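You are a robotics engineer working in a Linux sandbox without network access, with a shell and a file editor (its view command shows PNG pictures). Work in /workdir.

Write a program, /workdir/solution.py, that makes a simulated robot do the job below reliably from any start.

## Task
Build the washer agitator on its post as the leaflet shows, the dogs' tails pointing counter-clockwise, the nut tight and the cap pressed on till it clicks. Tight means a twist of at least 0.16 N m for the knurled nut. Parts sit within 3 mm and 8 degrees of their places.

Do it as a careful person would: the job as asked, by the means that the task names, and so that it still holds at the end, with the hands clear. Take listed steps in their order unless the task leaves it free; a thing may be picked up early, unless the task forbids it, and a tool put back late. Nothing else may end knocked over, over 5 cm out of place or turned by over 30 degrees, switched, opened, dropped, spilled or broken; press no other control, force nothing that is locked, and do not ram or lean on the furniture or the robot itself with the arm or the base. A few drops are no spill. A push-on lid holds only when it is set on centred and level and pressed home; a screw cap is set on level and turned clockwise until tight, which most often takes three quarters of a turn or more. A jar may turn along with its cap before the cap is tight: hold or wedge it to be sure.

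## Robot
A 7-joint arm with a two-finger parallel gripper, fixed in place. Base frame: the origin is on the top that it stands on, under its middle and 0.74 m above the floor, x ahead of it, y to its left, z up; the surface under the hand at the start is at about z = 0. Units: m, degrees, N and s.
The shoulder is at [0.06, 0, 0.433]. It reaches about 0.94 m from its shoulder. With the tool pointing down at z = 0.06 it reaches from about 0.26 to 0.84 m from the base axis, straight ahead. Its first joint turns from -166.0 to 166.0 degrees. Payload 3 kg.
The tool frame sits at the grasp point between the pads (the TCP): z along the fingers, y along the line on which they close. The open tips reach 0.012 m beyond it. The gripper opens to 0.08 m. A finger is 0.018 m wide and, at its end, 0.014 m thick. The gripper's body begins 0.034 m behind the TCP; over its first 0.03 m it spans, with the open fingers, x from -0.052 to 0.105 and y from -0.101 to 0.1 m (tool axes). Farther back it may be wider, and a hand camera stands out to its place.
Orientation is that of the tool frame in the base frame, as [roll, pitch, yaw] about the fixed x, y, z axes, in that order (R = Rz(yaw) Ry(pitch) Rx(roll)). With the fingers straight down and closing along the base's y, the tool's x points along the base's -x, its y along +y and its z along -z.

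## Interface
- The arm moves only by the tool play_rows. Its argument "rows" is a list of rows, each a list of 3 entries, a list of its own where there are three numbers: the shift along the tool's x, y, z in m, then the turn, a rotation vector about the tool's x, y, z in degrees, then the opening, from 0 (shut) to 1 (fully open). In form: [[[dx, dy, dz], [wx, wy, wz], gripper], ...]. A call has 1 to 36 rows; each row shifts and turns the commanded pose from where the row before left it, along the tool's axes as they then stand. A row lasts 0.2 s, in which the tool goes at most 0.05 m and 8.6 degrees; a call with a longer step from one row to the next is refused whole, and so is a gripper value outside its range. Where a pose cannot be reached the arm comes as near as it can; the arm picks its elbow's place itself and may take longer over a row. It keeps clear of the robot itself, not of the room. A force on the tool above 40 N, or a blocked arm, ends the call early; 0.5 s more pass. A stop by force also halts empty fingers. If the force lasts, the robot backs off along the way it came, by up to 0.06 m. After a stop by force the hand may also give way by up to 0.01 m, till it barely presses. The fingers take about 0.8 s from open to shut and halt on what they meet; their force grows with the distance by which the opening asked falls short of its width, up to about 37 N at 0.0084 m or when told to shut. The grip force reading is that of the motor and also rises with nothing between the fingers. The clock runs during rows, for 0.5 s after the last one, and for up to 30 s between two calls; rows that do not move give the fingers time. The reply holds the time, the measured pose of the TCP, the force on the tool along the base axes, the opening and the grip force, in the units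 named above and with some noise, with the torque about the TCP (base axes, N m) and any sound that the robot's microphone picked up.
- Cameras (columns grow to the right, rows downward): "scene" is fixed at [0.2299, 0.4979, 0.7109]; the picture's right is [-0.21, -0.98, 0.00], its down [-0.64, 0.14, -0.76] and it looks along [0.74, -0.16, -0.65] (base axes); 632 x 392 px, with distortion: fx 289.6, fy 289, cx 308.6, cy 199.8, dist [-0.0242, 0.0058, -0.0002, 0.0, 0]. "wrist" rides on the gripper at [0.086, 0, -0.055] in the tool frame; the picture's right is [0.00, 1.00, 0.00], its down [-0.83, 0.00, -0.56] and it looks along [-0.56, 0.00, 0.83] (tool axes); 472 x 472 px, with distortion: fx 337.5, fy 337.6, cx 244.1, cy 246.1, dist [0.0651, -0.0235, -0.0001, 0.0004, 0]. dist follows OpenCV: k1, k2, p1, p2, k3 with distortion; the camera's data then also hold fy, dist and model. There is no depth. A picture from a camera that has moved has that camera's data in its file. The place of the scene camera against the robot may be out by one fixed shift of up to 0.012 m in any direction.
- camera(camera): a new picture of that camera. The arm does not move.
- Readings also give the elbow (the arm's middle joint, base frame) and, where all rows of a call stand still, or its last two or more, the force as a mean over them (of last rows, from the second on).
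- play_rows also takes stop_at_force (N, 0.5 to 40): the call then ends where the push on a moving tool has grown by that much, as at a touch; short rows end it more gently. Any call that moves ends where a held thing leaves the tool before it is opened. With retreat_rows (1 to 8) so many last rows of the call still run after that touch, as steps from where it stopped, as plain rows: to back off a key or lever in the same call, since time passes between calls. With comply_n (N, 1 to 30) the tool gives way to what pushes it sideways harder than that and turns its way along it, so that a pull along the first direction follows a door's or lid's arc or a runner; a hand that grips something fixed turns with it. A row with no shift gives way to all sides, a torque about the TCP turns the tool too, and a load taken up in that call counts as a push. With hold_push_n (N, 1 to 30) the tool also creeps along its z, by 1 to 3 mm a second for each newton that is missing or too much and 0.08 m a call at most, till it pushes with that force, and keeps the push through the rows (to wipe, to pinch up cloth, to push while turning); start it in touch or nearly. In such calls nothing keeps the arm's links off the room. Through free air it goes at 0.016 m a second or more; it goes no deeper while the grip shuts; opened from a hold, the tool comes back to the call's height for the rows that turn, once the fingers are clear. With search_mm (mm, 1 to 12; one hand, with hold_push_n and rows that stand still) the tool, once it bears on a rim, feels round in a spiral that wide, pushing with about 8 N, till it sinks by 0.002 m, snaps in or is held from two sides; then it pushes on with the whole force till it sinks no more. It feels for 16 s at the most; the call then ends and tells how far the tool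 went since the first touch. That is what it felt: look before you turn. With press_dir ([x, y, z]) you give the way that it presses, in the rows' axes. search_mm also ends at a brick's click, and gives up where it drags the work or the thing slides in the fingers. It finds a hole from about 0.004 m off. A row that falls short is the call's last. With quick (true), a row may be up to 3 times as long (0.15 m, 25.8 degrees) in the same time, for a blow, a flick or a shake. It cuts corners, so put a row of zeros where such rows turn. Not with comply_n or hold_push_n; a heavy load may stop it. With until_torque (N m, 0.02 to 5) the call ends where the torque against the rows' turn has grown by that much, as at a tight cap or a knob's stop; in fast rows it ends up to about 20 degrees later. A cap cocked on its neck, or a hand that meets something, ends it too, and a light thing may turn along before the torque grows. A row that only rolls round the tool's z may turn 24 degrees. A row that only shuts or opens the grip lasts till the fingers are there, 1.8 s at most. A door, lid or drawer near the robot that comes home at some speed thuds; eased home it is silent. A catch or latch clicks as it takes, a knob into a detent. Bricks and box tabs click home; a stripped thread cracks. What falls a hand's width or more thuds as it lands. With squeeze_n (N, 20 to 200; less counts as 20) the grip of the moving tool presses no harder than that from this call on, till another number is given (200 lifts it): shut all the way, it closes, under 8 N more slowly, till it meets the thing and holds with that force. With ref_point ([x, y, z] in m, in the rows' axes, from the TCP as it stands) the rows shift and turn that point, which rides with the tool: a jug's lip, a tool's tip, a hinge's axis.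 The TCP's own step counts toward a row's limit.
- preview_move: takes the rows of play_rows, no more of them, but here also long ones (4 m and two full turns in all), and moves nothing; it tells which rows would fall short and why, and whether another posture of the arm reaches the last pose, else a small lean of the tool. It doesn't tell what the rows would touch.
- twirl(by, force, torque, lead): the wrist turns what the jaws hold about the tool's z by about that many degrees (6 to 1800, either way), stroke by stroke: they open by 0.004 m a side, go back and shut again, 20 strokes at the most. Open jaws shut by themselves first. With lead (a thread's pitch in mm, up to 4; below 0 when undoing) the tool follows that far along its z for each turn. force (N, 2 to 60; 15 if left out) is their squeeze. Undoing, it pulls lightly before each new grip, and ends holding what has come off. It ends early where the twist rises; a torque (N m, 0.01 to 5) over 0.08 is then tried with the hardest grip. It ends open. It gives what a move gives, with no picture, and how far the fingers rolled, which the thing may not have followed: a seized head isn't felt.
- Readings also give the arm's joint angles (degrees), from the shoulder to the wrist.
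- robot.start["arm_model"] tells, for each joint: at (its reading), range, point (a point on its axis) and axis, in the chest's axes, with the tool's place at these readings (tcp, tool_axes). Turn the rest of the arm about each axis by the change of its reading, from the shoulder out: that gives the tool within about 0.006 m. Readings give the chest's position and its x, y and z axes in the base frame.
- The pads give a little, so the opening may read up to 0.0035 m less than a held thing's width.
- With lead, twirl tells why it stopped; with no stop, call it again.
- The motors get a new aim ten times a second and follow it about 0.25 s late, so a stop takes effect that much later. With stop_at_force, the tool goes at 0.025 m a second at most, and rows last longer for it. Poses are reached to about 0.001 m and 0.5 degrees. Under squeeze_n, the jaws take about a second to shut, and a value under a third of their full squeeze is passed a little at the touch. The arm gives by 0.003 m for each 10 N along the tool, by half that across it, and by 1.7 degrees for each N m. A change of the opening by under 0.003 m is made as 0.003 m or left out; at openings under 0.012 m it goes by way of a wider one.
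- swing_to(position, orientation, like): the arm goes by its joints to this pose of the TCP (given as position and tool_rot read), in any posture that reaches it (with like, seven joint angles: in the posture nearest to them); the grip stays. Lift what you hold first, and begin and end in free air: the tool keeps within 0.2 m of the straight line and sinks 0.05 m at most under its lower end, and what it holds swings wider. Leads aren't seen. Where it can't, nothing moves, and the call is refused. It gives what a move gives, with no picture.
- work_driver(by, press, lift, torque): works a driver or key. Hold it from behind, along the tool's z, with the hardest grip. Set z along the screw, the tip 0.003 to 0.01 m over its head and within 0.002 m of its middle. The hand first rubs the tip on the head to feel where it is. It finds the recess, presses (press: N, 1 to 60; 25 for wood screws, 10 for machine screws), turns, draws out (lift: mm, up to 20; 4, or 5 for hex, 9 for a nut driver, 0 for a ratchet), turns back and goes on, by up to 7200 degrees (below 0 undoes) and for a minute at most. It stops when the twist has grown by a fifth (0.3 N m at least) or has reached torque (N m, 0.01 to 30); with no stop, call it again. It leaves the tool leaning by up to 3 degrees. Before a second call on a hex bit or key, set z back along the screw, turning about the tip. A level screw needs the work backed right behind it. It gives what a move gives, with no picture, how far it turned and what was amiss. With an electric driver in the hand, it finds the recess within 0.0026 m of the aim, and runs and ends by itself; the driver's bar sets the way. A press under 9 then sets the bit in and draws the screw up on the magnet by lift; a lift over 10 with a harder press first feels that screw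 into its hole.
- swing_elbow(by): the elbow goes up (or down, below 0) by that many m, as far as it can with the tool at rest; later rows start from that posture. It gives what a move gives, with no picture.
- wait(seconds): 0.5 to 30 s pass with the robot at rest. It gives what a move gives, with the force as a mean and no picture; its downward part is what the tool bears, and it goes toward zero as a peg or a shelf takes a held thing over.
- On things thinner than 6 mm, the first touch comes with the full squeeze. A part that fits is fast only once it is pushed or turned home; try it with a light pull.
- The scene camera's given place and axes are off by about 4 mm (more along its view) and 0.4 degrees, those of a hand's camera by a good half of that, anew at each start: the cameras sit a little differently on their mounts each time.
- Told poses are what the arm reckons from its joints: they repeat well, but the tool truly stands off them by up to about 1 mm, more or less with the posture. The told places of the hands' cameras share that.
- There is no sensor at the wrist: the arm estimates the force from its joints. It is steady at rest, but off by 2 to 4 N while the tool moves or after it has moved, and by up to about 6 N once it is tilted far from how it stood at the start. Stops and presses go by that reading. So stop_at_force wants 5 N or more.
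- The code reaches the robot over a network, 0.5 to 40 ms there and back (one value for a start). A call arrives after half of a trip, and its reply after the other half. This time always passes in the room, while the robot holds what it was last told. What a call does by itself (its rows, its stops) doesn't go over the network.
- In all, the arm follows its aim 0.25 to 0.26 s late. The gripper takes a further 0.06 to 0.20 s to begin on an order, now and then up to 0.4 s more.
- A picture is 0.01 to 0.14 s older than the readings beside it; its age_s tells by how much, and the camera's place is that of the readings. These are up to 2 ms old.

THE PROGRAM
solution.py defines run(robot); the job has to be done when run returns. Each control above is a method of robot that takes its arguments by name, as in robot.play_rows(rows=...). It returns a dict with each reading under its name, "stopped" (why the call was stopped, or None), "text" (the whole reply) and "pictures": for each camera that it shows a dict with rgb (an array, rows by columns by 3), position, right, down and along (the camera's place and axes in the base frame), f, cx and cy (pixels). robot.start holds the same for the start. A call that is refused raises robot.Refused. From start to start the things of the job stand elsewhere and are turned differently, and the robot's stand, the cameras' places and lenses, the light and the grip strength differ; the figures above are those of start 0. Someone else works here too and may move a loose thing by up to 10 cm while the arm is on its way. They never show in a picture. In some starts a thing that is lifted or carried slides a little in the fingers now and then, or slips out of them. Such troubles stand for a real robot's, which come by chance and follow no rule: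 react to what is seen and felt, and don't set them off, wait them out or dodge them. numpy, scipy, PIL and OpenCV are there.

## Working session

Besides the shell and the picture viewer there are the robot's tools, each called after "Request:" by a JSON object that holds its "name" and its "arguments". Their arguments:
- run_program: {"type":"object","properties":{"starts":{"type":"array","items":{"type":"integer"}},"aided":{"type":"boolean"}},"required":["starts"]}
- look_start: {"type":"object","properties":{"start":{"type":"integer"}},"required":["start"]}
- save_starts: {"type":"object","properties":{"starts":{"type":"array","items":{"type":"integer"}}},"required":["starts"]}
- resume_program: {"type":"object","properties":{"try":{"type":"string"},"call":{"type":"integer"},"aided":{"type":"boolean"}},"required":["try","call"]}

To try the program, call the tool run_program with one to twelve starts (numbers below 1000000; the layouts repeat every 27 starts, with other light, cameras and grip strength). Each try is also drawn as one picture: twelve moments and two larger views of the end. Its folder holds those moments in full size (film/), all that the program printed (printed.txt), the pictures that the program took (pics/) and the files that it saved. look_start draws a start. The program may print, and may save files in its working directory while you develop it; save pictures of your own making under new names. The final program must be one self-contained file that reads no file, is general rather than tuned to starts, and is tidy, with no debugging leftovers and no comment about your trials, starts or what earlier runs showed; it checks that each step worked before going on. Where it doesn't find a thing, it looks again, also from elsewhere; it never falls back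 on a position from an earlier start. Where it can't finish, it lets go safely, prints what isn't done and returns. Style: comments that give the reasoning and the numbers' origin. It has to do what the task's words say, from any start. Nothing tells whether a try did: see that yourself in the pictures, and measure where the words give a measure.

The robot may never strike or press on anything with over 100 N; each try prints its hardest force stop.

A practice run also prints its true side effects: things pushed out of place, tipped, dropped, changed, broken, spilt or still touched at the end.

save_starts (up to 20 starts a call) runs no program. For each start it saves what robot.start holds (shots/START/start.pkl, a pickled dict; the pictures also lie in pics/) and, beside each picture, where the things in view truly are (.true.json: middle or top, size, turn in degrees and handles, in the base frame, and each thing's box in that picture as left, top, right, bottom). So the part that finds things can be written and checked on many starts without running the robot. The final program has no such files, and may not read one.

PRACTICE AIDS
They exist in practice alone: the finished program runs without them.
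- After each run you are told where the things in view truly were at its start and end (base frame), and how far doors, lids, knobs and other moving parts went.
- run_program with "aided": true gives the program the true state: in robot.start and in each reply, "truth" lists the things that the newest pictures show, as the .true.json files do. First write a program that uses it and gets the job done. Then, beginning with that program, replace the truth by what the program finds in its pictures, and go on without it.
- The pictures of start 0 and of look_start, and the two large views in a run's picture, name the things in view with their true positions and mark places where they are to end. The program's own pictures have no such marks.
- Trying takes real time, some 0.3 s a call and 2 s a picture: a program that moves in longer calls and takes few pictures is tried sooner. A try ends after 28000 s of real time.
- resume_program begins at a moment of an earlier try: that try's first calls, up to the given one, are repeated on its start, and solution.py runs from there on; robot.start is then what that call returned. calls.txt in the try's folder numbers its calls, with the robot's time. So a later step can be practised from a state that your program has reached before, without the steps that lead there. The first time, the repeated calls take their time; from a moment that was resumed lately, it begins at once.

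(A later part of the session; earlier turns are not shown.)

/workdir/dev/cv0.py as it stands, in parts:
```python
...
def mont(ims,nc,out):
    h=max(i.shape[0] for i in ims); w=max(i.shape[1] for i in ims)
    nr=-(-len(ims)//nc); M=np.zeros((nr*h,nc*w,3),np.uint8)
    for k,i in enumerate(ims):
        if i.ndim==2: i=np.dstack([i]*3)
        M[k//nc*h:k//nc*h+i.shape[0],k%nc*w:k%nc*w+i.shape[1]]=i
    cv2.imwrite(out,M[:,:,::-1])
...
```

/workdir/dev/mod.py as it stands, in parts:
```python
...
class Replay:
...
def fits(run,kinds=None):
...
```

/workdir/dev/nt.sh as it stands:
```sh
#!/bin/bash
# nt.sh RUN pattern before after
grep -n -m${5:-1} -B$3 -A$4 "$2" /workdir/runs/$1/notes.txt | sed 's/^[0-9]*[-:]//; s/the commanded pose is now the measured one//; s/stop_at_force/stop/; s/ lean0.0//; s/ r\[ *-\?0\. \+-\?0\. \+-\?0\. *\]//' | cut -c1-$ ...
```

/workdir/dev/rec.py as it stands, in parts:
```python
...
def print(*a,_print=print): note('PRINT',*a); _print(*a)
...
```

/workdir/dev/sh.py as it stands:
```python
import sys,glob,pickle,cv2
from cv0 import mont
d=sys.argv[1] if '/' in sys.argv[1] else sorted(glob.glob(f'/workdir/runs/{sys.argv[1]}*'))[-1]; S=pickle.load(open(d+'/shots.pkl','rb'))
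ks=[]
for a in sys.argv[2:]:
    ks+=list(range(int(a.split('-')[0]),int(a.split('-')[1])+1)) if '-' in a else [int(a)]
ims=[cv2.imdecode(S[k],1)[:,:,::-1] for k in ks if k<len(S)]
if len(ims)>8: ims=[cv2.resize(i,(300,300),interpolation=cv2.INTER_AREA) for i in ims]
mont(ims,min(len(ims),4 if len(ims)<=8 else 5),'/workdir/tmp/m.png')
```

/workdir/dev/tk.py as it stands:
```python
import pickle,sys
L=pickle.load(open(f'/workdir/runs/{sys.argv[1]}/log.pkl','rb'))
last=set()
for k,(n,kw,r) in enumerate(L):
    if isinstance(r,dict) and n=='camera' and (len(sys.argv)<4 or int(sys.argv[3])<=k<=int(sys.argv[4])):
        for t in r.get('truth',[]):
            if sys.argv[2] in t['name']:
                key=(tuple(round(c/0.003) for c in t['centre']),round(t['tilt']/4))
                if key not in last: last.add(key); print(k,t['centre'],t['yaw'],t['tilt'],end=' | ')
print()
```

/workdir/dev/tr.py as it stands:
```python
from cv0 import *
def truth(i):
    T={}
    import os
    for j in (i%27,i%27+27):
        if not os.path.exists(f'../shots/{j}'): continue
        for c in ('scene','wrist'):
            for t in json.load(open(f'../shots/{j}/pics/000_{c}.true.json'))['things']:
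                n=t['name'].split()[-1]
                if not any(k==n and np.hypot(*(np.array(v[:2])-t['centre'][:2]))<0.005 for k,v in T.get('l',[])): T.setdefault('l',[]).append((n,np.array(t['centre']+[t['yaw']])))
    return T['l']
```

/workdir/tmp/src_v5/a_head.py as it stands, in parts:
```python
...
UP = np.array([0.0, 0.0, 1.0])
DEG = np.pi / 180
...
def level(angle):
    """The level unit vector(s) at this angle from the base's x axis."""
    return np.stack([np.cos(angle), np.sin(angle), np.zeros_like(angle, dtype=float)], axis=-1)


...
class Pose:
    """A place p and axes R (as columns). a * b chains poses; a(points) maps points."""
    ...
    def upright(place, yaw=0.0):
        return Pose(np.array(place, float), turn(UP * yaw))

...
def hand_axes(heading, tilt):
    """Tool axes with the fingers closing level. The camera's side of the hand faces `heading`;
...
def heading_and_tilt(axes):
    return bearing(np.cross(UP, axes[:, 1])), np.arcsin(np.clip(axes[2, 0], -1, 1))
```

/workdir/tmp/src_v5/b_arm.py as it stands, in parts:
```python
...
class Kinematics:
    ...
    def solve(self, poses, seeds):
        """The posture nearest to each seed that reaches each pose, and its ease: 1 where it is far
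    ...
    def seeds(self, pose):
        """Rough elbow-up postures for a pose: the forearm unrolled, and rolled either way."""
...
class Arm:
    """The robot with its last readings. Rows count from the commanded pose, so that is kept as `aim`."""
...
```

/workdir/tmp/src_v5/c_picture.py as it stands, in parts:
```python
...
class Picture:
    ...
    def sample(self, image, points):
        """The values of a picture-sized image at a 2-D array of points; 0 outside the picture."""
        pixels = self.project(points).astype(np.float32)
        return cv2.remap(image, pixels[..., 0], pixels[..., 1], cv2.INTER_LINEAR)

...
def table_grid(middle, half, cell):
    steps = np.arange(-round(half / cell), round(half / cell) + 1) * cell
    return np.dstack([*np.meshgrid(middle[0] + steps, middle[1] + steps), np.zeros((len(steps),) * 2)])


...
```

Request:
{"name": "run_program", "arguments": {"starts": [12,0,1], "aided": true}}

```text
start 12: the program ran to its end; ended at 751 s after 403 calls; force stops 0; side effects: none; picture: runs/026_start12/film.png
truly, at the start (base frame, m): bearing ring middle [0.598, 0.068, 0.005], turned 109.0 degrees; ratchet cam middle [0.523, -0.131, 0.017], turned -95.0 degrees; ratchet dog middle [0.397, 0.149, 0.006], turned -8.0 degrees; ratchet dog middle [0.604, 0.138, 0.006], turned 69.0 degrees; ratchet dog middle [0.59, -0.021, 0.006], turned -57.0 degrees; ratchet dog middle [0.71, 0.162, 0.006], turned -109.0 degrees; dog keeper middle [0.767, -0.004, 0.008], turned 38.0 degrees; spiral auger middle [0.205, 0.011, 0.041], turned -16.0 degrees; knurled nut middle [0.34, 0.08, 0.01], turned 112.0 degrees; agitator cap middle [0.33, 0.174, 0.016], turned 149.0 degrees
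truly, at the end (base frame, m): spiral auger middle [0.434, 0.031, 0.091], turned -16.0 degrees; agitator cap middle [0.44, 0.029, 0.141], turned 137.0 degrees; leaflet middle [0.429, -0.299, 0.133], turned -180.0 degrees
bearing ring: the bearing ring is not where it was
cap: a move was cut short (stopped in row 5: the force on the tool changed by as much as was asked; the commanded pose now lies on the row's line, as far along as the tool got)
cap: there is no clear way for the arm
cap: there is no clear way for the arm
The agitator is built.
calls 404 real 442 cpu 72

start 0: the program ran to its end; ended at 805 s after 441 calls; force stops 0; side effects: none; picture: runs/026_start0/film.png
truly, at the start (base frame, m): bearing ring middle [0.416, 0.257, 0.005], turned -115.0 degrees; ratchet cam middle [0.765, 0.195, 0.017], turned -174.0 degrees; ratchet dog middle [0.671, 0.251, 0.006], turned -178.0 degrees; ratchet dog middle [0.853, 0.09, 0.006], turned -122.0 degrees; ratchet dog middle [0.64, -0.045, 0.006], turned -23.0 degrees; ratchet dog middle [0.749, 0.001, 0.006], turned -150.0 degrees; dog keeper middle [0.704, 0.087, 0.008], turned 168.0 degrees; spiral auger middle [0.498, -0.009, 0.041], turned -81.0 degrees; knurled nut middle [0.403, 0.127, 0.01], turned 107.0 degrees; agitator cap middle [0.583, 0.281, 0.016], turned -100.0 degrees; leaflet middle [0.562, -0.231, 0.133], turned -178.0 degrees
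truly, at the end (base frame, m): spiral auger middle [0.538, 0.136, 0.091], turned -67.0 degrees; agitator cap middle [0.54, 0.131, 0.141], turned -115.0 degrees; leaflet middle [0.562, -0.231, 0.133], turned -178.0 degrees
ratchet dog: the ratchet dog has not stayed in its place
ratchet dog: the ratchet dog is not where it was
ratchet dog: there is no way to grip the ratchet dog
dog keeper: the dog keeper is not where it was
The agitator is built.
calls 442 real 474 cpu 94

start 1: the program ran to its end; ended at 586 s after 364 calls; force stops 0; side effects: none; picture: runs/026_start1/film.png
truly, at the start (base frame, m): bearing ring middle [0.779, 0.159, 0.005], turned 9.0 degrees; ratchet cam middle [0.505, 0.199, 0.017], turned -9.0 degrees; ratchet dog middle [0.887, 0.116, 0.006], turned 137.0 degrees; ratchet dog middle [0.728, 0.096, 0.006], turned -177.0 degrees; ratchet dog middle [0.831, 0.047, 0.006], turned 39.0 degrees; ratchet dog middle [0.725, -0.052, 0.006], turned -120.0 degrees; dog keeper middle [0.597, -0.145, 0.008], turned 66.0 degrees; spiral auger middle [0.378, 0.007, 0.041], turned -111.0 degrees; knurled nut middle [0.696, 0.0, 0.01], turned 126.0 degrees; agitator cap middle [0.38, 0.219, 0.016], turned -161.0 degrees; leaflet middle [0.565, -0.328, 0.133], turned -178.0 degrees
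truly, at the end (base frame, m): ratchet cam middle [0.54, 0.03, 0.077], turned -3.0 degrees; ratchet dog middle [0.904, 0.125, 0.006], turned 123.0 degrees; ratchet dog middle [0.534, 0.059, 0.07], turned 88.0 degrees; ratchet dog middle [0.568, 0.036, 0.07], turned -3.0 degrees; dog keeper middle [0.597, -0.145, 0.008], turned 66.0 degrees; spiral auger middle [0.378, 0.007, 0.041], turned -111.0 degrees; knurled nut middle [0.696, 0.0, 0.01], turned 126.0 degrees; agitator cap middle [0.38, 0.219, 0.016], turned -161.0 degrees
bearing ring: the bearing ring is not where it was
ratchet dog: the fingers did not close on the ratchet dog
ratchet dog: there is no way to grip the ratchet dog
ratchet dog: there is no way to grip the ratchet dog
ratchet dog: there is no way to grip the ratchet dog
ratchet dog: there is no way to grip the ratchet dog
ratchet dog: there is no way to grip the ratchet dog
ratchet dog: there is no way to grip the ratchet dog
ratchet dog: there is no way to grip the ratchet dog
Stopped, because the ratchet dog could not be put in its place. Not done: ratchet dog, dog keeper, spiral auger, knurled nut, cap.
calls 365 real 369 cpu 105
```

```bash
cd /workdir && dev/nt.sh 026_start1 "TROUBLE in pick" 32 3 1 200; cd dev; python3 tk.py 026_start1 dog
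```

```text
  #14 swing 0  t26.3 p[540.7 91.6 177.5] F[0.8, -0.3, -0.1] o80.1 g0.0 [23, 27, -1, 125, -48, 59, -31] 
  #16 swing 0  t28.3 p[604.6 30.0 177.6] F[1.6, 0.6, -1.6] o80.1 g0.0 [3, 47, -1, 86, 2, 91, 2] 
  #18 swing 0  t30.9 p[497.6 30.6 185.2] F[3.9, -1.6, -1.0] o80.1 g0.0 [6, 12, -2, 149, 1, 19, 4] 
  #20 swing 0  t31.9 p[497.8 30.1 220.4] F[1.8, -0.3, -2.1] o80.1 g0.1 [6, 6, -2, 149, 0, 25, 4] 
  #21 swing 0  t33.8 p[543.2 -33.4 220.2] F[1.0, 1.1, -1.0] o80.1 g0.0 [-14, 19, -2, 130, 52, 59, 35] 
  #22 swing 0  t34.7 p[542.5 -33.4 177.6] F[1.2, 0.8, 0.1] o80.1 g0.1 [-15, 25, -1, 128, 54, 56, 31] 
  parts eper[597 -146]  cam[507 198] ring[778 156]  dog[727 -54]  dog[890 117] cap[383 218] uger[389 6]  dog[836 41]  nut[696 -1]  dog[728 100]
install bearing ring
inspect bearing ring
  #24 swing 0  t42.6 p[788.8 121.0 166.2] F[0.7, -1.5, 1.0] o80.1 g0.1 [2, 60, 1, 65, 36, 67, 59] 
 L3 #25 g ring m0.70 p[779.6 158.4 0.3] yaw0.0 d[0.3 0.1 -0.0]
 L4 #25 et dog m0.40 p[883.2 109.8 0.3] yaw-17.1 d[-2.2 0.5 -0.0] r[  0.   -0.  -17.1]
 L5 #25 et dog m0.31 p[883.8 106.0 0.3] yaw30.2 d[-5.3 -4.2 -0.0] r[  0.   -0.  -14.8]
 L6 #25 et dog m0.34 p[889.7 114.5 0.3] yaw106.3 d[-1.3 0.9 -0.0] r[ 0.   0.  16.3]
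 L7 #25 et dog m0.69 p[892.9 119.8 0.3] yaw136.0 d[2.8 2.5 0.0] r[-0.  0.  1.]
 L8 #25 et dog m0.39 p[890.8 119.1 0.3] yaw177.6 d[4.0 -0.1 0.0] r[-0.  -0.  -2.4]
 L9 #25 et dog m0.36 p[889.8 118.5 0.3] yaw-140.9 d[6.8 0.2 0.0] r[ 0.   0.  -5.9]
 L10 #25 et dog m0.41 p[875.6 113.0 0.3] yaw-88.6 d[-5.5 -1.9 -0.0] r[ 0.  -0.   1.4]
 L11 #25 et dog m0.43 p[879.8 112.2 0.3] yaw-41.4 d[-2.3 0.9 -0.0] r[-0.  -0.   3.6]
 L12 #25 et dog m0.36 p[727.0 88.5 0.3] yaw12.6 d[1.0 -1.7 0.0] r[ 0.  -0.  12.6]
 L13 #25 et dog m0.42 p[729.0 88.8 0.3] yaw30.7 d[-0.8 -2.2 -0.0] r[ -0.    0.  -14.3]
 L14 #25 et dog m0.41 p[728.6 102.2 0.3] yaw100.6 d[-3.1 7.8 -0.0] r[-0.   0.  10.6]
 L15 #25 et dog m0.56 p[728.7 102.5 0.3] yaw157.9 d[-2.1 4.3 -0.0] r[-0.   0.  22.9]
 L16 #25 et dog m0.75 p[728.4 102.5 0.3] yaw-174.9 d[0.9 2.4 -0.0] r[-0.   0.   5.1]
 L17 #25 et dog m0.57 p[727.9 102.6 0.3] yaw-150.9 d[4.2 3.5 -0.0] r[ -0.    0.  -15.9]
 L18 #25 et dog m0.52 p[727.9 102.6 0.3] yaw-97.8 d[6.1 6.8 -0.0] r[-0.   0.  -7.8]
 L19 #25 et dog m0.37 p[723.8 91.5 0.3] yaw-24.5 d[1.0 -0.6 0.0] r[-0.   0.  20.5]
pick bearing ring 
  grip cost 0.9 heading 90 tilt 44
  #26 play_ 1  t44.2 p[788.8 120.8 166.2] F[0.7, -1.4, 1.0] o72.1 g0.0  
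  #27 swing 0  t45.4 p[780.1 107.3 68.1] F[2.2, -0.2, -0.4] o72.1 g0.1 [0, 68, -1, 68, 55, 59, 54] 
 L20 #28 g ring m0.10 p[778.7 160.2 0.3] yaw-0.0 d[-0.9 1.8 0.0]
TROUBLE in pick: the bearing ring is not where it was
PRINT bearing ring: the bearing ring is not where it was
empty_hand
  #29 play_ 8  t47.6 p[779.8 58.8 118.3] F[1.5, 0.9, -1.5] o72.1 g0.0  
3 [0.887, 0.116, 0.006] 137.0 0 | 3 [0.728, 0.096, 0.006] -177.0 0 | 3 [0.831, 0.047, 0.006] 39.0 0 | 3 [0.725, -0.052, 0.006] -120.0 0 | 3 [0.597, -0.145, 0.008] 66.0 0 | 113 [0.721, 0.095, 0.058] -177.0 0 | 117 [0.533, 0.058, 0.159] 89.0 1 | 120 [0.532, 0.058, 0.089] 89.0 0 | 124 [0.532, 0.059, 0.07] 89.0 1 | 126 [0.533, 0.056, 0.089] 89.0 0 | 130 [0.532, 0.058, 0.07] 91.0 1 | 135 [0.535, 0.059, 0.07] 86.0 0 | 148 [0.722, -0.058, 0.057] -120.0 0 | 151 [0.549, 0.001, 0.159] -90.0 0 | 154 [0.546, 0.0, 0.088] -94.0 1 | 157 [0.534, 0.058, 0.07] 88.0 0 | 157 [0.547, 0.0, 0.07] -95.0 1 | 175 [0.822, 0.057, 0.056] 45.0 1 | 177 [0.666, 0.243, 0.047] -59.0 0 | 183 [0.667, 0.242, 0.006] -58.0 0 | 194 [0.679, 0.222, 0.051] -58.0 0 | 197 [0.569, 0.038, 0.16] -1.0 0 | 200 [0.568, 0.036, 0.088] -5.0 1 | 203 [0.569, 0.036, 0.07] -3.0 0 | 208 [0.568, 0.036, 0.07] -3.0 0 | 226 [0.904, 0.125, 0.006] 123.0 0 | 
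```

```bash
cd /workdir && dev/nt.sh 026_start0 "TROUBLE in set_on" 22 12 1 200; echo; dev/nt.sh 026_start12 "TROUBLE in set_on\|TROUBLE in press" 22 22 1 200
```

```text
 L182 #114 et dog m0.92 p[636.5 -51.6 0.9] yaw-22.5 d[-0.1 -0.1 -0.0] r[ 0.  -0.   0.2]
  #115 play_ 1  t173.3 p[640.4 -45.5 16.3] F[0.3, -1.2, 1.2] o25.5 g37.0  
  #116 play_ 7  t175.2 p[646.2 -47.7 67.4] F[0.6, -2.8, 0.1] o25.5 g36.5  
 L183 #117 et dog m0.86 p[643.1 -54.8 51.1] yaw-22.0 lean0.1 d[-0.7 0.6 -1.0] r[0.  0.1 0.4]
  #118 swing 0  t176.9 p[569.4 138.6 170.5] F[0.2, -1.9, 1.1] o25.5 g37.3 [15, 26, 0, 124, 4, 40, 12] 
set_on 
  #119 play_ 4 {'stop': 8} t178.3 p[569.4 138.1 170.4] F[0.1, -2.4, 0.5] o25.5 g36.7  
 L184 #120 et dog m0.78 p[569.4 130.4 153.7] yaw0.3 lean0.1 d[-0.4 -0.0 -0.4] r[ 0.  -0.1  0.2]
 L185 #120 et cam m0.85 p[540.5 130.6 59.9] yaw-89.5 d[-0.3 -0.2 0.2] r[0.  0.  0.1]
  #121 play_ 3  t179.6 p[568.3 138.3 171.5] F[-0.1, -2.2, 0.5] o25.5 g36.3  
  #122 play_ 18 {'stop': 8} t183.7 p[568.1 138.0 99.4] F[0.8, -1.4, 1.2] o25.5 g36.8  
 L186 #123 et dog m0.63 p[567.8 130.3 82.7] yaw0.4 lean0.3 d[-0.2 0.0 -0.2] r[0.  0.3 0.1]
 L187 #123 et cam m0.72 p[540.1 130.5 60.3] yaw-89.5 d[-0.1 -0.6 0.6] r[0.  0.  0.1]
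  #124 play_ 3  t185.0 p[568.1 138.0 99.3] F[0.2, -1.2, 1.4] o25.5 g37.2  
  #125 play_ 5 {'stop': 6} t186.6 p[568.4 138.1 80.4] F[3.0, -1.6, 1.6] o25.5 g37.2  
 L188 #126 et dog m0.39 p[568.4 130.2 63.3] yaw-0.3 lean0.9 d[0.3 0.0 -0.3] r[-0.  -1.  -0.8]
 L189 #126 et dog m0.39 p[568.8 130.2 62.9] yaw-0.1 lean1.5 d[-0.1 0.0 -0.7] r[-0.  -1.6 -0.5]
  #127 play_ 1  t187.7 p[567.3 138.5 80.0] F[0.6, -1.0, 2.2] o35.5 g0.0  
  #128 play_ 8  t189.8 p[579.8 138.2 149.0] F[0.8, -0.5, 0.9] o35.5 g0.0  
  #129 play_ 1  t190.9 p[579.7 138.2 148.9] F[0.8, -0.5, 1.0] o80.1 g0.2  
  #130 swing 0  t192.7 p[607.9 135.4 156.3] F[-0.6, -1.4, 0.2] o80.1 g0.0 [10, 45, 2, 92, 6, 77, 9] 
 L190 #131 et dog m0.92 p[568.5 126.7 64.3] yaw-6.2 d[0.4 -4.0 0.0] r[ 0.   0.  -6.6]
TROUBLE in set_on: the ratchet dog has not stayed in its place
PRINT ratchet dog: the ratchet dog has not stayed in its place
empty_hand
  #132 play_ 8  t194.9 p[647.2 136.2 214.7] F[-0.1, -1.8, 1.3] o80.1 g0.0  
  #133 play_ 1  t195.7 p[647.2 136.1 214.6] F[-0.1, -1.8, 1.4] o80.1 g0.1  
  #134 play_ 1  t196.4 p[647.2 136.1 214.6] F[-0.1, -1.8, 1.4] o80.1 g0.1  
resume_on_post ratchet dog
survey_again ratchet dog
  #135 swing 0  t198.7 p[540.2 130.3 400.0] F[0.5, -0.5, 1.2] o80.1 g0.1 [12, -6, 4, 131, 1, 55, 0] 
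  #136 swing 0  t201.9 p[540.5 130.0 399.5] F[0.5, -0.8, 0.5] o80.1 g0.0 [12, -6, 3, 131, 0, 55, 105] 
  #138 swing 0  t204.1 p[540.5 129.9 400.0] F[0.4, -0.4, 0.5] o80.1 g0.0 [15, -6, 0, 131, 0, 56, 45] 
  #140 swing 0  t206.3 p[540.5 130.0 399.8] F[0.1, -0.4, 0.7] o80.1 g0.0 [18, -6, -2, 131, 0, 56, -15] 
  #142 swing 0  t208.5 p[540.4 130.1 399.6] F[0.9, -1.0, 0.8] o80.1 g0.1 [20, -6, -5, 131, -1, 56, -75] 

pick cap 
  grip cost 0.4 heading -150 tilt 20
  #332 play_ 1  t636.7 p[358.0 199.5 181.4] F[0.4, 1.2, -1.4] o72.9 g0.1  
  #333 swing 0  t638.3 p[349.5 185.9 86.5] F[-1.2, 1.9, -0.7] o72.9 g0.0 [33, 25, 0, 149, 2, 26, 0] 
 L488 #334 cap m0.96 p[328.7 173.7 0.6] yaw-0.0 d[-0.3 -0.1 0.0]
  #335 play_ 6  t640.1 p[339.3 179.0 53.5] F[0.4, 1.2, 1.0] o72.9 g0.1  
  #336 play_ 10 {'stop': 8} t642.6 p[328.8 173.5 20.4] F[-0.1, 0.8, 1.3] o72.9 g0.1  
 L489 #337 cap m0.61 p[328.2 173.8 0.6] yaw-0.0 d[-0.4 0.1 -0.0]
  #338 play_ 1  t644.3 p[328.9 173.5 20.3] F[0.0, 0.8, 1.3] o53.8 g35.9  
  #339 play_ 8  t646.5 p[340.3 180.2 69.9] F[-2.0, 0.7, -1.7] o53.0 g33.4  
 L490 #340 cap m0.24 p[340.4 181.6 50.6] yaw-0.0 d[-1.0 -0.0 0.4]
 L491 #340 cap m0.38 p[336.4 179.1 37.6] yaw-0.2 lean5.9 d[3.8 0.1 -12.6] r[ 0.   5.9 -0. ]
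  #341 swing 0  t648.6 p[340.3 180.8 220.0] F[-0.6, 2.4, -1.5] o53.0 g34.1 [32, -1, 0, 154, 1, 47, 2] 
  #342 swing 0  t650.3 p[439.6 28.8 220.1] F[-1.9, 2.4, -0.5] o53.0 g33.0 [6, 5, -2, 146, 2, 49, 2] 
  #343 swing 0  t651.2 p[439.1 29.0 173.8] F[-2.0, 0.9, -1.0] o53.0 g32.8 [6, 12, -1, 146, 3, 42, 2] 
set_on 
  #344 play_ 4 {'stop': 8} t652.6 p[439.0 29.0 173.9] F[-2.1, 0.9, -1.1] o53.0 g33.1  
 L492 #345 cap m0.36 p[440.1 29.7 155.2] yaw-30.0 lean0.2 d[-1.4 0.0 0.9]
 L493 #345 cap m0.28 p[433.8 29.6 143.6] yaw-30.5 lean11.9 d[4.9 0.1 -10.6] r[ 0.  11.8 -0. ]
 L494 #345 base m0.56 p[439.1 29.8 0.5] yaw-0.3 d[0.0 -0.2 -0.1] r[-0.  -0.  -0.2]
  #346 play_ 3  t654.0 p[438.1 29.2 173.0] F[-0.8, 1.2, -1.0] o53.0 g33.1  
  #347 play_ 7 {'stop': 8} t655.6 p[438.6 29.5 162.8] F[1.1, 2.9, -0.9] o53.0 g33.3  heard: snap | stopped in row 5: TOUCH
TROUBLE in set_on: a move was cut short (stopped in row 5: the force on the tool changed by as much as was asked; the commanded pose now lies on the row's line, as far along as the tool got)
PRINT cap: a move was cut short (stopped in row 5: the force on the tool changed by as much as was asked; the commanded pose now lies on the row's line, as far along as the tool got)
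empty_hand
  #348 play_ 3 {'stop': 12} t656.7 p[438.5 29.7 163.5] F[4.6, 1.9, -8.0] o53.0 g32.6  
put_down 
TROUBLE in put_down: there is no clear way for the arm
TROUBLE in empty_hand: there is no clear way for the arm
PRINT cap: there is no clear way for the arm
empty_hand
  #349 play_ 3 {'stop': 12} t658.6 p[438.4 29.6 163.5] F[7.9, 4.7, -17.0] o53.0 g32.8  
put_down 
TROUBLE in put_down: there is no clear way for the arm
TROUBLE in empty_hand: there is no clear way for the arm
PRINT cap: there is no clear way for the arm
empty_hand
  #350 play_ 3 {'stop': 12} t660.5 p[438.0 29.5 171.0] F[-0.5, 1.4, -1.8] o53.0 g32.5  heard: pop
put_down 
  #351 swing 0  t661.7 p[437.8 29.7 219.9] F[0.0, 1.2, -4.1] o53.0 g33.6 [6, 5, -2, 146, 2, 49, 2] 
  #352 swing 0  t663.9 p[478.7 248.3 219.7] F[-0.3, 1.1, -0.9] o53.0 g32.7 [27, 18, 1, 126, 11, 54, 20] 
  #353 swing 0  t666.0 p[478.7 249.5 60.0] F[-2.0, 1.3, -0.7] o52.6 g32.6 [29, 40, 0, 121, 16, 37, 14] 
 L495 #354 cap m0.43 p[478.9 250.2 40.2] yaw-29.8 lean0.6 d[0.7 -0.0 -1.0] r[-0.  -0.6  0. ]
 L496 #354 cap m0.48 p[478.8 250.1 37.8] yaw-29.9 lean5.0 d[0.7 0.1 -3.3] r[ 0.1 -5.1 -0. ]
  #355 play_ 11 {'stop': 6} t668.4 p[478.8 249.2 39.6] F[-2.2, 1.9, 0.9] o53.0 g33.0  stopped in row 8: TOUCH
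```

```bash
cd /workdir/dev && python3 sh.py 026_start12 488-495 && python3 tk.py 026_start12 cap 330 360
```

```text
331 [0.33, 0.174, 0.016] 149.0 0 | 340 [0.341, 0.181, 0.049] 150.0 0 | 345 [0.439, 0.029, 0.153] 120.0 0 | 354 [0.48, 0.25, 0.036] 120.0 4 | 360 [0.479, 0.249, 0.016] 120.0 0 | 
```

View /workdir/tmp/m.png

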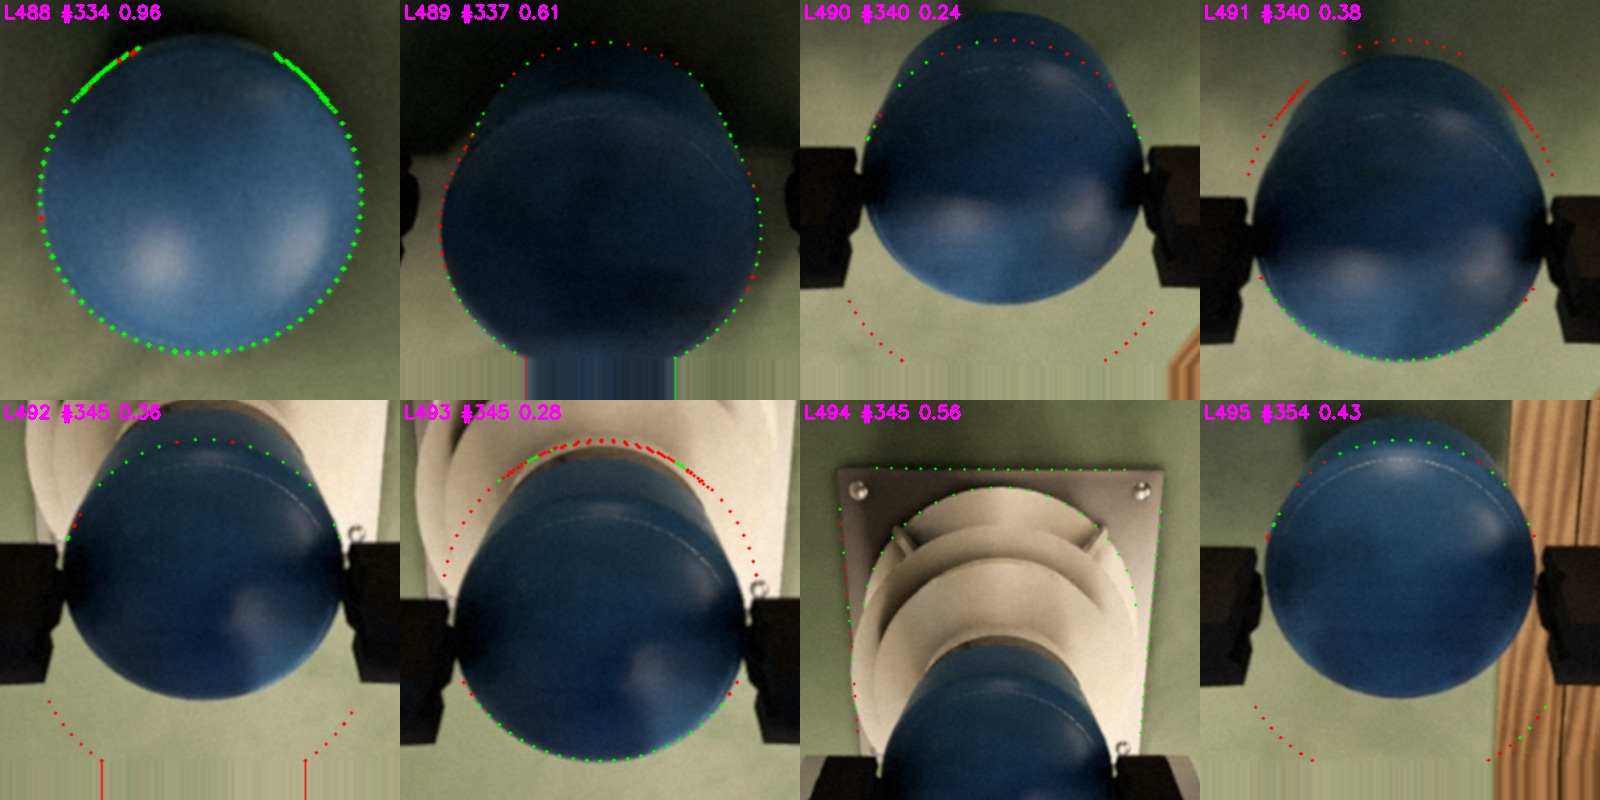

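```bash
cd /workdir && dev/nt.sh 026_start1 "TROUBLE in pick: the fingers" 16 2 1 200;  dev/nt.sh 026_start1 "TROUBLE in relocate" 32 2 1 200 | grep -v "^ L" ; cat dev/t16.py; cat dev/mod.py
```

```text
 L426 #212 et dog m0.91 p[891.7 120.9 0.3] yaw110.6 d[2.7 4.9 -0.0] r[-0.   0.  20.6]
 L427 #212 et dog m0.68 p[891.5 121.0 0.3] yaw120.5 d[4.5 1.6 0.0] r[ -0.    0.  -14.5]
 L428 #212 et dog m0.52 p[891.6 121.0 0.3] yaw169.6 d[8.3 0.6 -0.0] r[ -0.    0.  -10.4]
 L429 #212 et dog m0.14 p[884.9 121.0 0.3] yaw-133.5 d[4.9 2.6 0.0] r[-0.   0.   1.5]
 L430 #212 et dog m0.59 p[878.0 113.6 0.3] yaw-81.7 d[-1.0 -1.1 -0.0] r[ 0.  -0.   8.3]
 L431 #212 et dog m0.41 p[877.6 109.6 0.3] yaw-55.5 d[-3.4 -1.8 0.0] r[  0.   -0.  -10.5]
relocate ratchet dog 
pick ratchet dog 
  grip cost 3.9 heading 33 tilt 41
  #213 play_ 1  t330.2 p[858.8 141.6 61.4] F[1.6, -2.6, -2.0] o44.5 g0.0  
  #214 swing 0  t335.0 p[843.7 89.4 69.9] F[3.6, -0.4, 0.3] o44.5 g0.1 [9, 69, 0, 70, 81, 16, 81] 
 L432 #215 et dog m0.94 p[891.7 120.3 0.3] yaw138.1 d[-0.5 0.4 0.0] r[-0.  -0.   0.4]
  #216 play_ 6  t336.7 p[863.3 101.1 44.1] F[1.4, -1.4, -0.1] o44.5 g0.1  
  #217 play_ 9 {'stop': 8} t339.0 p[882.1 113.3 17.5] F[2.0, -1.3, -0.5] o44.5 g0.1  
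 L433 #218 et dog m1.00 p[892.0 120.8 0.3] yaw137.4 d[0.1 -0.5 0.0] r[ 0.  -0.  -0.7]
  #219 play_ 1  t340.7 p[882.6 113.4 18.9] F[0.4, -3.1, 1.3] o0.0 g28.0  
TROUBLE in pick: the fingers did not close on the ratchet dog
TROUBLE in relocate: the fingers did not close on the ratchet dog
PRINT ratchet dog: the fingers did not close on the ratchet dog
relocate ratchet dog 
pick ratchet dog 
  grip cost 3.9 heading 33 tilt 41
  #213 play_ 1  t330.2 p[858.8 141.6 61.4] F[1.6, -2.6, -2.0] o44.5 g0.0  
  #214 swing 0  t335.0 p[843.7 89.4 69.9] F[3.6, -0.4, 0.3] o44.5 g0.1 [9, 69, 0, 70, 81, 16, 81] 
  #216 play_ 6  t336.7 p[863.3 101.1 44.1] F[1.4, -1.4, -0.1] o44.5 g0.1  
  #217 play_ 9 {'stop': 8} t339.0 p[882.1 113.3 17.5] F[2.0, -1.3, -0.5] o44.5 g0.1  
  #219 play_ 1  t340.7 p[882.6 113.4 18.9] F[0.4, -3.1, 1.3] o0.0 g28.0  
TROUBLE in pick: the fingers did not close on the ratchet dog
TROUBLE in relocate: the fingers did not close on the ratchet dog
PRINT ratchet dog: the fingers did not close on the ratchet dog
empty_hand
from mod import *
import collections
S=collections.defaultdict(list)
for run in ('019_start0','019_start1','021_start4','021_start5','021_start6','021_start7','021_start2','021_start3'):
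    for f in fits(run):
        if f['who'] in('set_on','line_up'): S[f['who'],f['kind'].name].append([f['match'],*((f['pose'].p-f['guess'].p)*1000),wrap(f['pose'].yaw-f['guess'].yaw)/DEG])
for k,v in sorted(S.items()): v=np.array(v); print(k,len(v),'m',np.percentile(v[:,0],[0,10,50]).round(2),'std',v[:,1:].std(0).round(1),'max',np.abs(v[:,1:]).max(0).round(1))
import glob,os
src=''.join(open(f).read() for f in sorted(glob.glob('/workdir/src/[a-y]_*.py')))
exec(compile(src,'all','exec'),globals())
import pickle,json
from cv0 import mont, loadpic, grid
from tr import truth
np.set_printoptions(precision=4,suppress=True,linewidth=170)
def told(p,R,pic):
    return Pose(np.array(p),R).inverse()*Picture(pic).camera
def loadp(f,opening=0.08):
    d=pickle.load(open(f,'rb')); m=told(d['p'],d['R'],d['pic']); return Picture(d['pic'],m,m,opening)
def startpics(i):
    s=pickle.load(open(f'/workdir/shots/{i}/start.pkl','rb'))
    m=told(s['position'],Rotation.from_euler('xyz',s['tool_rot'],degrees=True).as_matrix(),s['pictures']['wrist'])
    return Picture(s['pictures']['scene']),Picture(s['pictures']['wrist'],m,m,0.08)
def overlay(picture,pose,edges,blockers,half=None,zoom=2,reach=2):
    sh=in_sight(picture,pose,edges,blockers)
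    px,n=pixels_and_normals(picture,pose,sh); off,w=nearest_edges(picture,px,n,reach)
    im=cv2.resize(picture.rgb.astype(np.uint8),None,fx=zoom,fy=zoom,interpolation=cv2.INTER_CUBIC)
    for p,o,ww in zip(px,off,w):
        c=(0,255,0) if (abs(o)<1 and ww>0.1) else (255,0,0)
        cv2.circle(im,tuple(np.round(((p+0.5)*zoom-0.5)*4).astype(int).tolist()),4,c,-1,cv2.LINE_AA,2)
    if half:
        u,v=((px.max(0)+px.min(0))/2*zoom).astype(int) if len(px) else (236*zoom,236*zoom); h=int(half*zoom)
        im=cv2.copyMakeBorder(im,h,h,h,h,0)[v:v+2*h,u:u+2*h]
    return im
class Replay:
    class Refused(Exception): pass
    def __init__(self,run):
        d=sorted(glob.glob(f'/workdir/runs/{run}*'))[-1]; self.dir=d
        self.log=pickle.load(open(d+'/log.pkl','rb')); self.start=self.log[0][2]; self.k=0
    def __getattr__(self,name):
        def call(**kw):
            self.k+=1; n,k0,r=self.log[self.k]
            if n!=name: raise RuntimeError(f'replay diverged at {self.k}: {name} vs {n}')
            if isinstance(r,str): raise self.Refused(r)
            return r
        return call
    def pics(self,mount=None):
        a=Arm(self); out=[]; op=0.08
        for k,(n,kw,r) in enumerate(self.log):
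            if n=='camera': out.append((k,Picture(r['pictures']['wrist'],mount or a.told_mount,a.told_mount,op)))
            elif not isinstance(r,str): op=r['opening']
        return out

KINDS={k.name:k for k in (BASE,*STEPS)}
def fits(run,kinds=None):
    d=sorted(glob.glob(f'/workdir/runs/{run}*'))[-1]
    L=pickle.load(open(d+'/log.pkl','rb')); F=pickle.load(open(d+'/fits.pkl','rb')); out=[]; P=lambda q: None if q is None else Pose(*q)
    for i,f in enumerate(F):
        if (kinds and f['kind'] not in kinds) or f['k'] is None: continue
        r=L[f['k']][2]; p=Picture(r['pictures']['wrist']); p.camera=P(f['camera']); p.tool=P(f['tool'])
        p.usable=np.unpackbits(f['usable'])[:p.usable.size].reshape(p.usable.shape).astype(np.float32)
        out.append(dict(f,i=i,run=run,picture=p,kind=KINDS[f['kind']],guess=P(f['guess']),frame=P(f['frame']),pose=P(f['pose']),others=[Thing(KINDS[n],P(q)) for n,q in f['others']],truth=r.get('truth')))
    return out
```

```bash
cd /workdir/dev && cat > t23.py <<'E'
from mod import *
r=Replay('026_start1'); a=Arm(r); kin=a.kinematics
print(np.degrees(kin.low),np.degrees(kin.high))
for tilt in (0,20,30,35,41,48,55):
    out=[]
    for dh in (0,15,30,45,60,90):
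        rs=np.arange(0.70,0.90,0.002)
        poses=[Pose(kin.shoulder*[1,1,0]+level(0.1)*x+UP*0.017,hand_axes(0.1+dh*DEG,tilt*DEG)) for x in rs]
        best=np.zeros(len(rs))
        for k in range(3):
            j,e=kin.solve(poses,[kin.seeds(p)[k] for p in poses]); best=np.maximum(best,e)
        out.append((round(rs[best>0].max(),3) if (best>0).any() else 0,round(rs[best>0.5].max(),3) if (best>0.5).any() else 0))
    print(tilt,[(float(a),float(b)) for a,b in out])
E
python3 t23.py; grep -h "joints allow\|short" ../runs/026_start1/notes.txt | head -3
```

```text
[-164.  -99. -164.    6. -164.  -33. -209.] [164.  99. 164. 174. 164. 179. 119.]
0 [(0.774, 0.766), (0.774, 0.766), (0.714, 0.0), (0.0, 0.0), (0.714, 0.0), (0.774, 0.766)]
20 [(0.826, 0.82), (0.824, 0.818), (0.73, 0.702), (0.808, 0.778), (0.798, 0.792), (0.768, 0.76)]
30 [(0.84, 0.834), (0.838, 0.812), (0.816, 0.798), (0.82, 0.814), (0.804, 0.798), (0.76, 0.752)]
35 [(0.844, 0.836), (0.842, 0.824), (0.836, 0.826), (0.824, 0.818), (0.806, 0.8), (0.756, 0.748)]
41 [(0.846, 0.834), (0.844, 0.822), (0.84, 0.832), (0.828, 0.822), (0.808, 0.8), (0.748, 0.74)]
48 [(0.84, 0.826), (0.84, 0.818), (0.842, 0.832), (0.83, 0.824), (0.808, 0.8), (0.738, 0.73)]
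55 [(0.828, 0.808), (0.836, 0.812), (0.842, 0.834), (0.83, 0.824), (0.806, 0.798), (0.728, 0.72)]
```

```bash
cd /workdir/dev && python3 sh.py 026_start0 184-190 && python3 tk.py 026_start0 "t dog" 110 175;  python3 tk.py 026_start0 "cam" 110 175; cd ..; dev/nt.sh 026_start0 "TROUBLE in set_on" 0 200 1 200 | grep -v "^ L\|swing\|play_" | head -30
```

```text
111 [0.533, 0.159, 0.07] 90.0 0 | 111 [0.853, 0.09, 0.006] -122.0 0 | 111 [0.64, -0.045, 0.006] -23.0 0 | 111 [0.749, 0.001, 0.006] -150.0 0 | 117 [0.645, -0.048, 0.057] -23.0 0 | 120 [0.568, 0.138, 0.16] -1.0 0 | 123 [0.567, 0.138, 0.089] -1.0 0 | 126 [0.532, 0.159, 0.07] 90.0 0 | 126 [0.567, 0.138, 0.07] -1.0 0 | 131 [0.536, 0.158, 0.07] 87.0 0 | 131 [0.57, 0.134, 0.07] -9.0 0 | 
111 [0.54, 0.131, 0.077] 90.0 0 | 126 [0.539, 0.13, 0.077] 90.0 0 | 
TROUBLE in set_on: the ratchet dog has not stayed in its place
PRINT ratchet dog: the ratchet dog has not stayed in its place
empty_hand
resume_on_post ratchet dog
survey_again ratchet dog
  parts cap[583 281] eper[705 88]  dog[751 0]  dog[855 90] uger[501 -3]  nut[406 127]  dog[571 135]
inspect ratchet dog
relocate ratchet dog 
pick ratchet dog 
  grip cost 3.9 heading 140 tilt 41
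TROUBLE in pick: the ratchet dog is not where it was
TROUBLE in relocate: the ratchet dog is not where it was
PRINT ratchet dog: the ratchet dog is not where it was
empty_hand
resume_on_post ratchet dog
survey_again ratchet dog
  parts cap[583 281] eper[705 88]  dog[751 1]  dog[855 90] uger[501 -3]  nut[405 127]  dog[571 134]
inspect ratchet dog
relocate ratchet dog 
TROUBLE in relocate: there is no way to grip the ratchet dog
PRINT ratchet dog: there is no way to grip the ratchet dog
empty_hand
resume_on_post ratchet dog
survey_again ratchet dog
  parts cap[583 281] eper[705 88]  dog[751 0]  dog[854 90] uger[501 -3]  nut[405 127]  dog[571 134]
inspect ratchet dog
```

View /workdir/tmp/m.png

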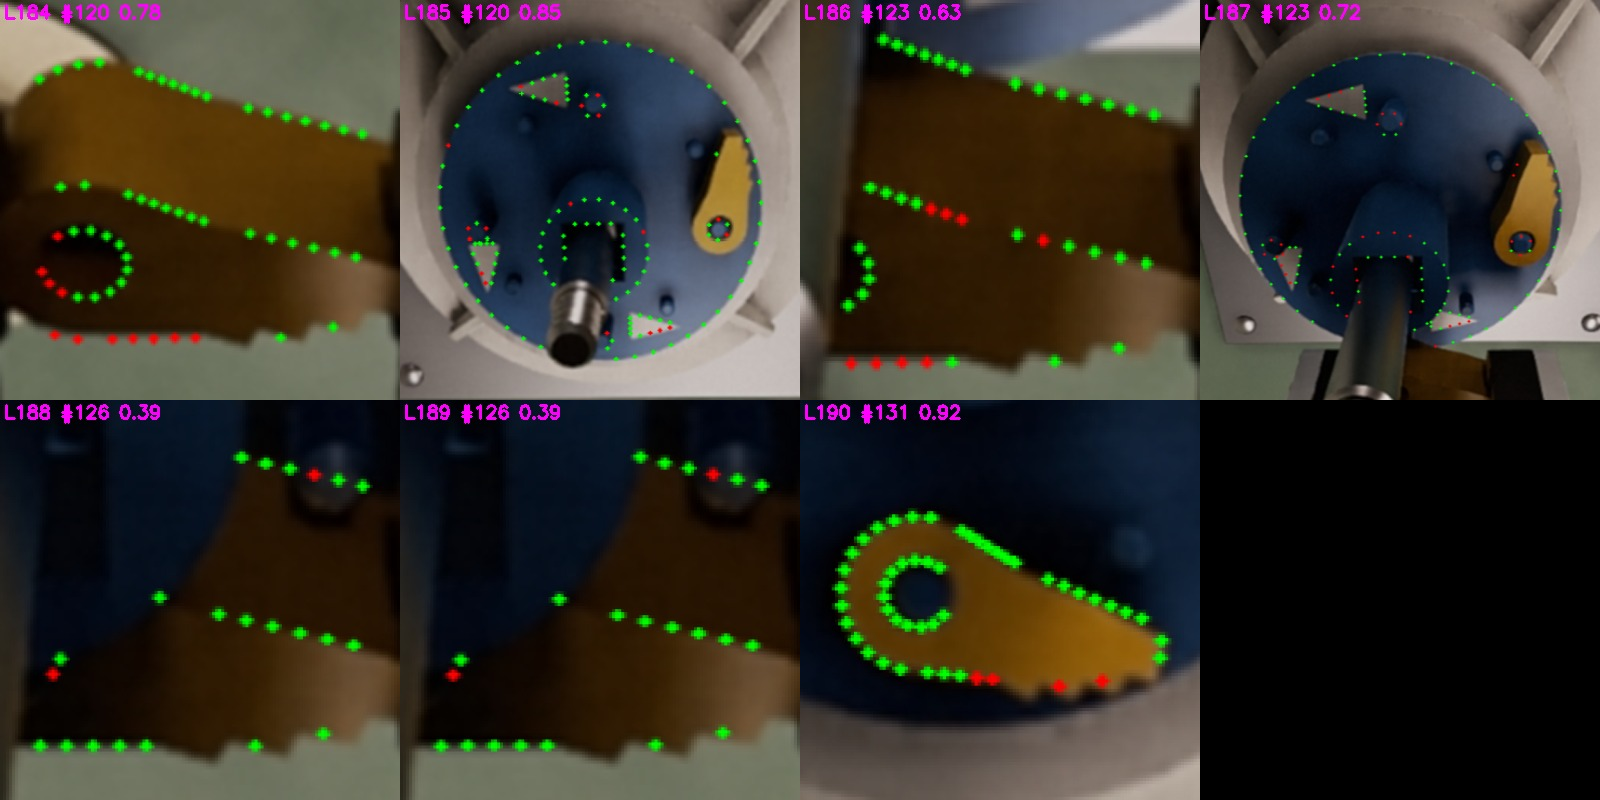

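```bash
cd /workdir/dev && cat > ty.py <<'E'
import pickle,sys,glob,numpy as np
for run in sys.argv[1:]:
  for d in sorted(glob.glob(f'/workdir/runs/{run}*')):
    L=pickle.load(open(d+'/log.pkl','rb')); last=None; out=[]
    for k,(n,kw,r) in enumerate(L):
        if isinstance(r,dict) and n=='camera':
            T=r.get('truth',[])
            cam=[t for t in T if 'cam' in t['name'] and 0.07<t['centre'][2]<0.08]
            if cam:
                c=cam[0]; dogs=[t for t in T if 't dog' in t['name'] and abs(t['centre'][2]-0.07)<0.002]
                s=f"{(c['yaw']+45)%90-45:.0f}"+str([int((t['yaw']-c['yaw']+45)%90-45) for t in dogs]).replace(' ','')
                if s!=last: out.append(f'#{k}:{s}'); last=s
    base=[l for l in open(d+'/notes.txt') if ' base m' in l][-1].split('yaw')[1].split()[0]
    print(d[-10:],'base',f'{(float(base)+45)%90-45:.1f}',' '.join(out))
E
python3 ty.py 025 026
```

```text
25_start12 base 0.0 #92:0[] #136:2[-1] #140:2[0] #162:3[0,-2] #188:2[0,0,-2] #214:1[0,0,-2,0]
25_start13 base -0.1 #72:0[] #98:1[-1] #125:2[-1,-2] #151:2[0,-1,-3] #155:1[1,0,-2] #178:5[0,0,-4,-2] #206:4[0,0,-4,-2]
025_start2 base 44.7 #71:-45[] #97:-45[-1] #125:-45[-1,-1] #151:-45[-1,-1,0] #200:44[-1,-3,-2,0] #228:44[-1,-2,-1,0]
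025_start3 base 44.6 #73:-45[] #116:-45[-1] #161:-45[0,-1] #204:-42[-1,-4,-1] #247:-41[-1,-4,-4,-1] #251:40[3,-6,1,2]
025_start5 base -0.1 #73:0[] #99:0[-1] #127:0[0,-1] #156:-2[-3,0,-1] #203:0[-3,-3,0,-1] #229:0[-3,-3,0,0]
025_start7 base 0.2 #69:0[] #95:0[-1] #101:0[] #115:0[-1] #121:0[-1,0] #127:0[0] #141:0[-1,0] #148:0[-1,0,1] #150:0[-1,0] #153:0[-1,0,1] #159:0[0,1] #178:0[-1,0,1] #190:0[0,1] #222:0[-1,0,1] #227:0[0,1] #234:0[-1,0,1] #246:0[0,1] #260:0[-1,0,1] #267:0[0,0,1] #269:0[1,0,1] #274:0[0,1] #281:0[1,0,1] #293:0[0,1] #307:0[1,0,1] #332:0[0,1] #346:0[1,0,1] #353:-3[6,1,-1,2] #355:-3[5,0,2] #359:-4[5,0,1,1] #365:-4[0,1,1] #379:-4[5,0,1,1] #382:-4[0,1,1]
026_start0 base 0.1 #71:0[] #99:0[0] #126:0[0,-1] #131:-5[2,-4] #204:-6[2,-3] #208:-4[5] #237:-4[5,-1] #264:-1[5,-1,-3] #293:0[5,-2,-1,-3]
026_start1 base -0.1 #96:0[] #124:0[-1] #126:1[] #130:1[0] #135:-4[0] #157:-2[0,-3] #162:-3[1,-3] #203:-3[1,0,-3]
26_start12 base -0.2 #99:0[] #144:1[-2] #173:2[-1,-3] #202:2[-2,0,-4] #231:1[-1,1,-4,-1] #236:-1[-1,0,-4,0] #258:-1[0,1,-4,0]
```

```bash
cd /workdir/dev && cat > t24.py <<'E'
from mod import *
import sys
for run in sys.argv[1:]:
  for d in sorted(glob.glob(f'/workdir/runs/{run}*')):
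    L=pickle.load(open(d+'/log.pkl','rb')); out=[]
    cams=[(k,[t for t in r.get('truth',[]) if 'cam' in t['name'] and 0.07<t['centre'][2]<0.08]) for k,(n,kw,r) in enumerate(L) if n=='camera']
    cams=[(k,c[0]) for k,c in cams if c]
    for k,(n,kw,r) in enumerate(L):
        if n=='play_rows' and isinstance(r,dict) and len(kw['rows'])==1 and 0.033<r['opening']<0.038 and 0.07<r['position'][2]<0.09:
            R=Rotation.from_euler('xyz',r['tool_rot'],degrees=True).as_matrix(); h,t=heading_and_tilt(R)
            before=[c['yaw'] for j,c in cams if j<k][-2:]; after=[c['yaw'] for j,c in cams if j>k][:1]
            y=np.array(before+after); y=(y-y[0]+45)%90-45
            dp=(np.array(r['position'])-[x for x in L[:k] if x[0]=='play_rows'][-1][2]['position'])@np.column_stack([level(h),level(h+np.pi/2),UP])
            out.append(f"#{k} t{t/DEG:.0f} {y[1:].astype(int).tolist()} d{np.round(dp[:2]*1000,1).tolist()}")
    print(d[-10:],' | '.join(out))
E
python3 t24.py 025 026 021
cat > t25.py <<'E'
from mod import *
F=fits('026_start0'); ims=[]
for i in (185,190):
    f=F[[x['i'] for x in F].index(i)]; p=f['picture']; cam=[x for x in F if x['i']==185][0]['pose']
    if i==190: cam=cam*Pose.upright([0,0,0],-5*DEG)
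    for z in (0.004,0.010):
        g=cam(table_grid((0,0),0.045,0.0002)[::-1]+UP*z); im=np.clip(p.sample(p.rgb,g)*2.0,0,255).astype(np.uint8)
        for k in range(-40,41,10):
            c=int((k+45)*5); im[c,::3]=(255,0,255); im[::3,c]=(255,0,255)
        ims.append(im)
mont(ims,4,'/workdir/tmp/m.png')
E
python3 t25.py
```

```text
25_start12 #137 t34 [2, 2] d[-0.0, -0.1] | #163 t35 [1, 1] d[0.1, -0.0] | #189 t35 [-1, -1] d[0.0, 0.1] | #215 t11 [-1, -1] d[0.0, 0.0]
25_start13 #99 t35 [1, 1] d[0.1, -0.0] | #126 t34 [1, 1] d[0.0, 0.0] | #152 t36 [0, -1] d[1.2, -0.1] | #179 t11 [4, 4] d[-0.2, 0.0]
025_start2 #98 t35 [0, 0] d[1.1, -0.0] | #126 t34 [0, 0] d[1.1, -0.1] | #152 t35 [0, 0] d[-0.4, -0.1] | #201 t11 [-1, -1] d[0.0, 0.0]
025_start3 #117 t36 [0, 0] d[0.8, -0.6] | #162 t35 [0, 0] d[0.0, 0.0] | #205 t35 [3, 3] d[0.1, 0.1] | #248 t9 [1, -8] d[-0.2, 0.1]
025_start5 #100 t35 [0, 0] d[0.1, 0.0] | #128 t9 [0, 0] d[0.0, 0.0] | #157 t34 [-2, -2] d[0.4, 0.1] | #204 t35 [2, 2] d[0.9, 0.7]
025_start7 #96 t9 [0, 0] d[0.8, 0.4] | #122 t35 [0, 0] d[0.0, 0.1] | #154 t21 [0, 0] d[0.1, -0.0] | #360 t7 [-1, -1] d[0.0, 0.0]
026_start0 #100 t10 [0, 0] d[0.0, 0.0] | #127 t10 [0, -5] d[1.1, -0.4] | #238 t35 [0, 0] d[0.1, 0.0] | #265 t22 [3, 3] d[-0.0, 0.1] | #294 t22 [1, 1] d[0.0, 0.0]
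026_start1 #131 t11 [0, -5] d[0.0, 0.0] | #158 t9 [2, 1] d[0.1, 0.1] | #204 t35 [0, 0] d[0.0, 0.0]
26_start12 #145 t36 [1, 1] d[0.1, -0.0] | #174 t36 [1, 1] d[0.0, -0.1] | #203 t35 [0, 0] d[0.4, 1.2] | #232 t9 [-1, -3] d[0.0, 0.0]
021_start2 #98 t34 [0, 0] d[0.1, -0.1] | #150 t19 [0, 0] d[1.2, 0.1] | #177 t35 [3, 3] d[-0.1, -0.1] | #223 t9 [-3, -3] d[0.0, 0.0]
021_start3 
021_start4 #97 t31 [0, 0] d[0.0, 0.0] | #123 t19 [1, 1] d[0.1, -1.3] | #150 t8 [-2, -2] d[-0.1, 0.1] | #193 t9 [2, 0] d[0.3, -0.5]
021_start5 #100 t35 [0, 0] d[0.1, 0.1] | #170 t32 [0, 0] d[0.0, 0.1] | #197 t35 [4, 4] d[-0.3, -0.2] | #232 t20 [6, 6] d[0.0, 0.1]
021_start6 #119 t10 [-1, -1] d[0.0, 0.0] | #187 t34 [1, 1] d[0.9, 0.6] | #216 t34 [0, 0] d[0.0, 0.0] | #275 t10 [3, 3] d[-0.1, 0.0]
021_start7 #96 t9 [1, -3] d[1.3, -1.1] | #123 t33 [0, 0] d[0.0, 0.0] | #191 t34 [4, 4] d[0.1, 0.0] | #235 t11 [1, 1] d[-0.2, 0.0]
```

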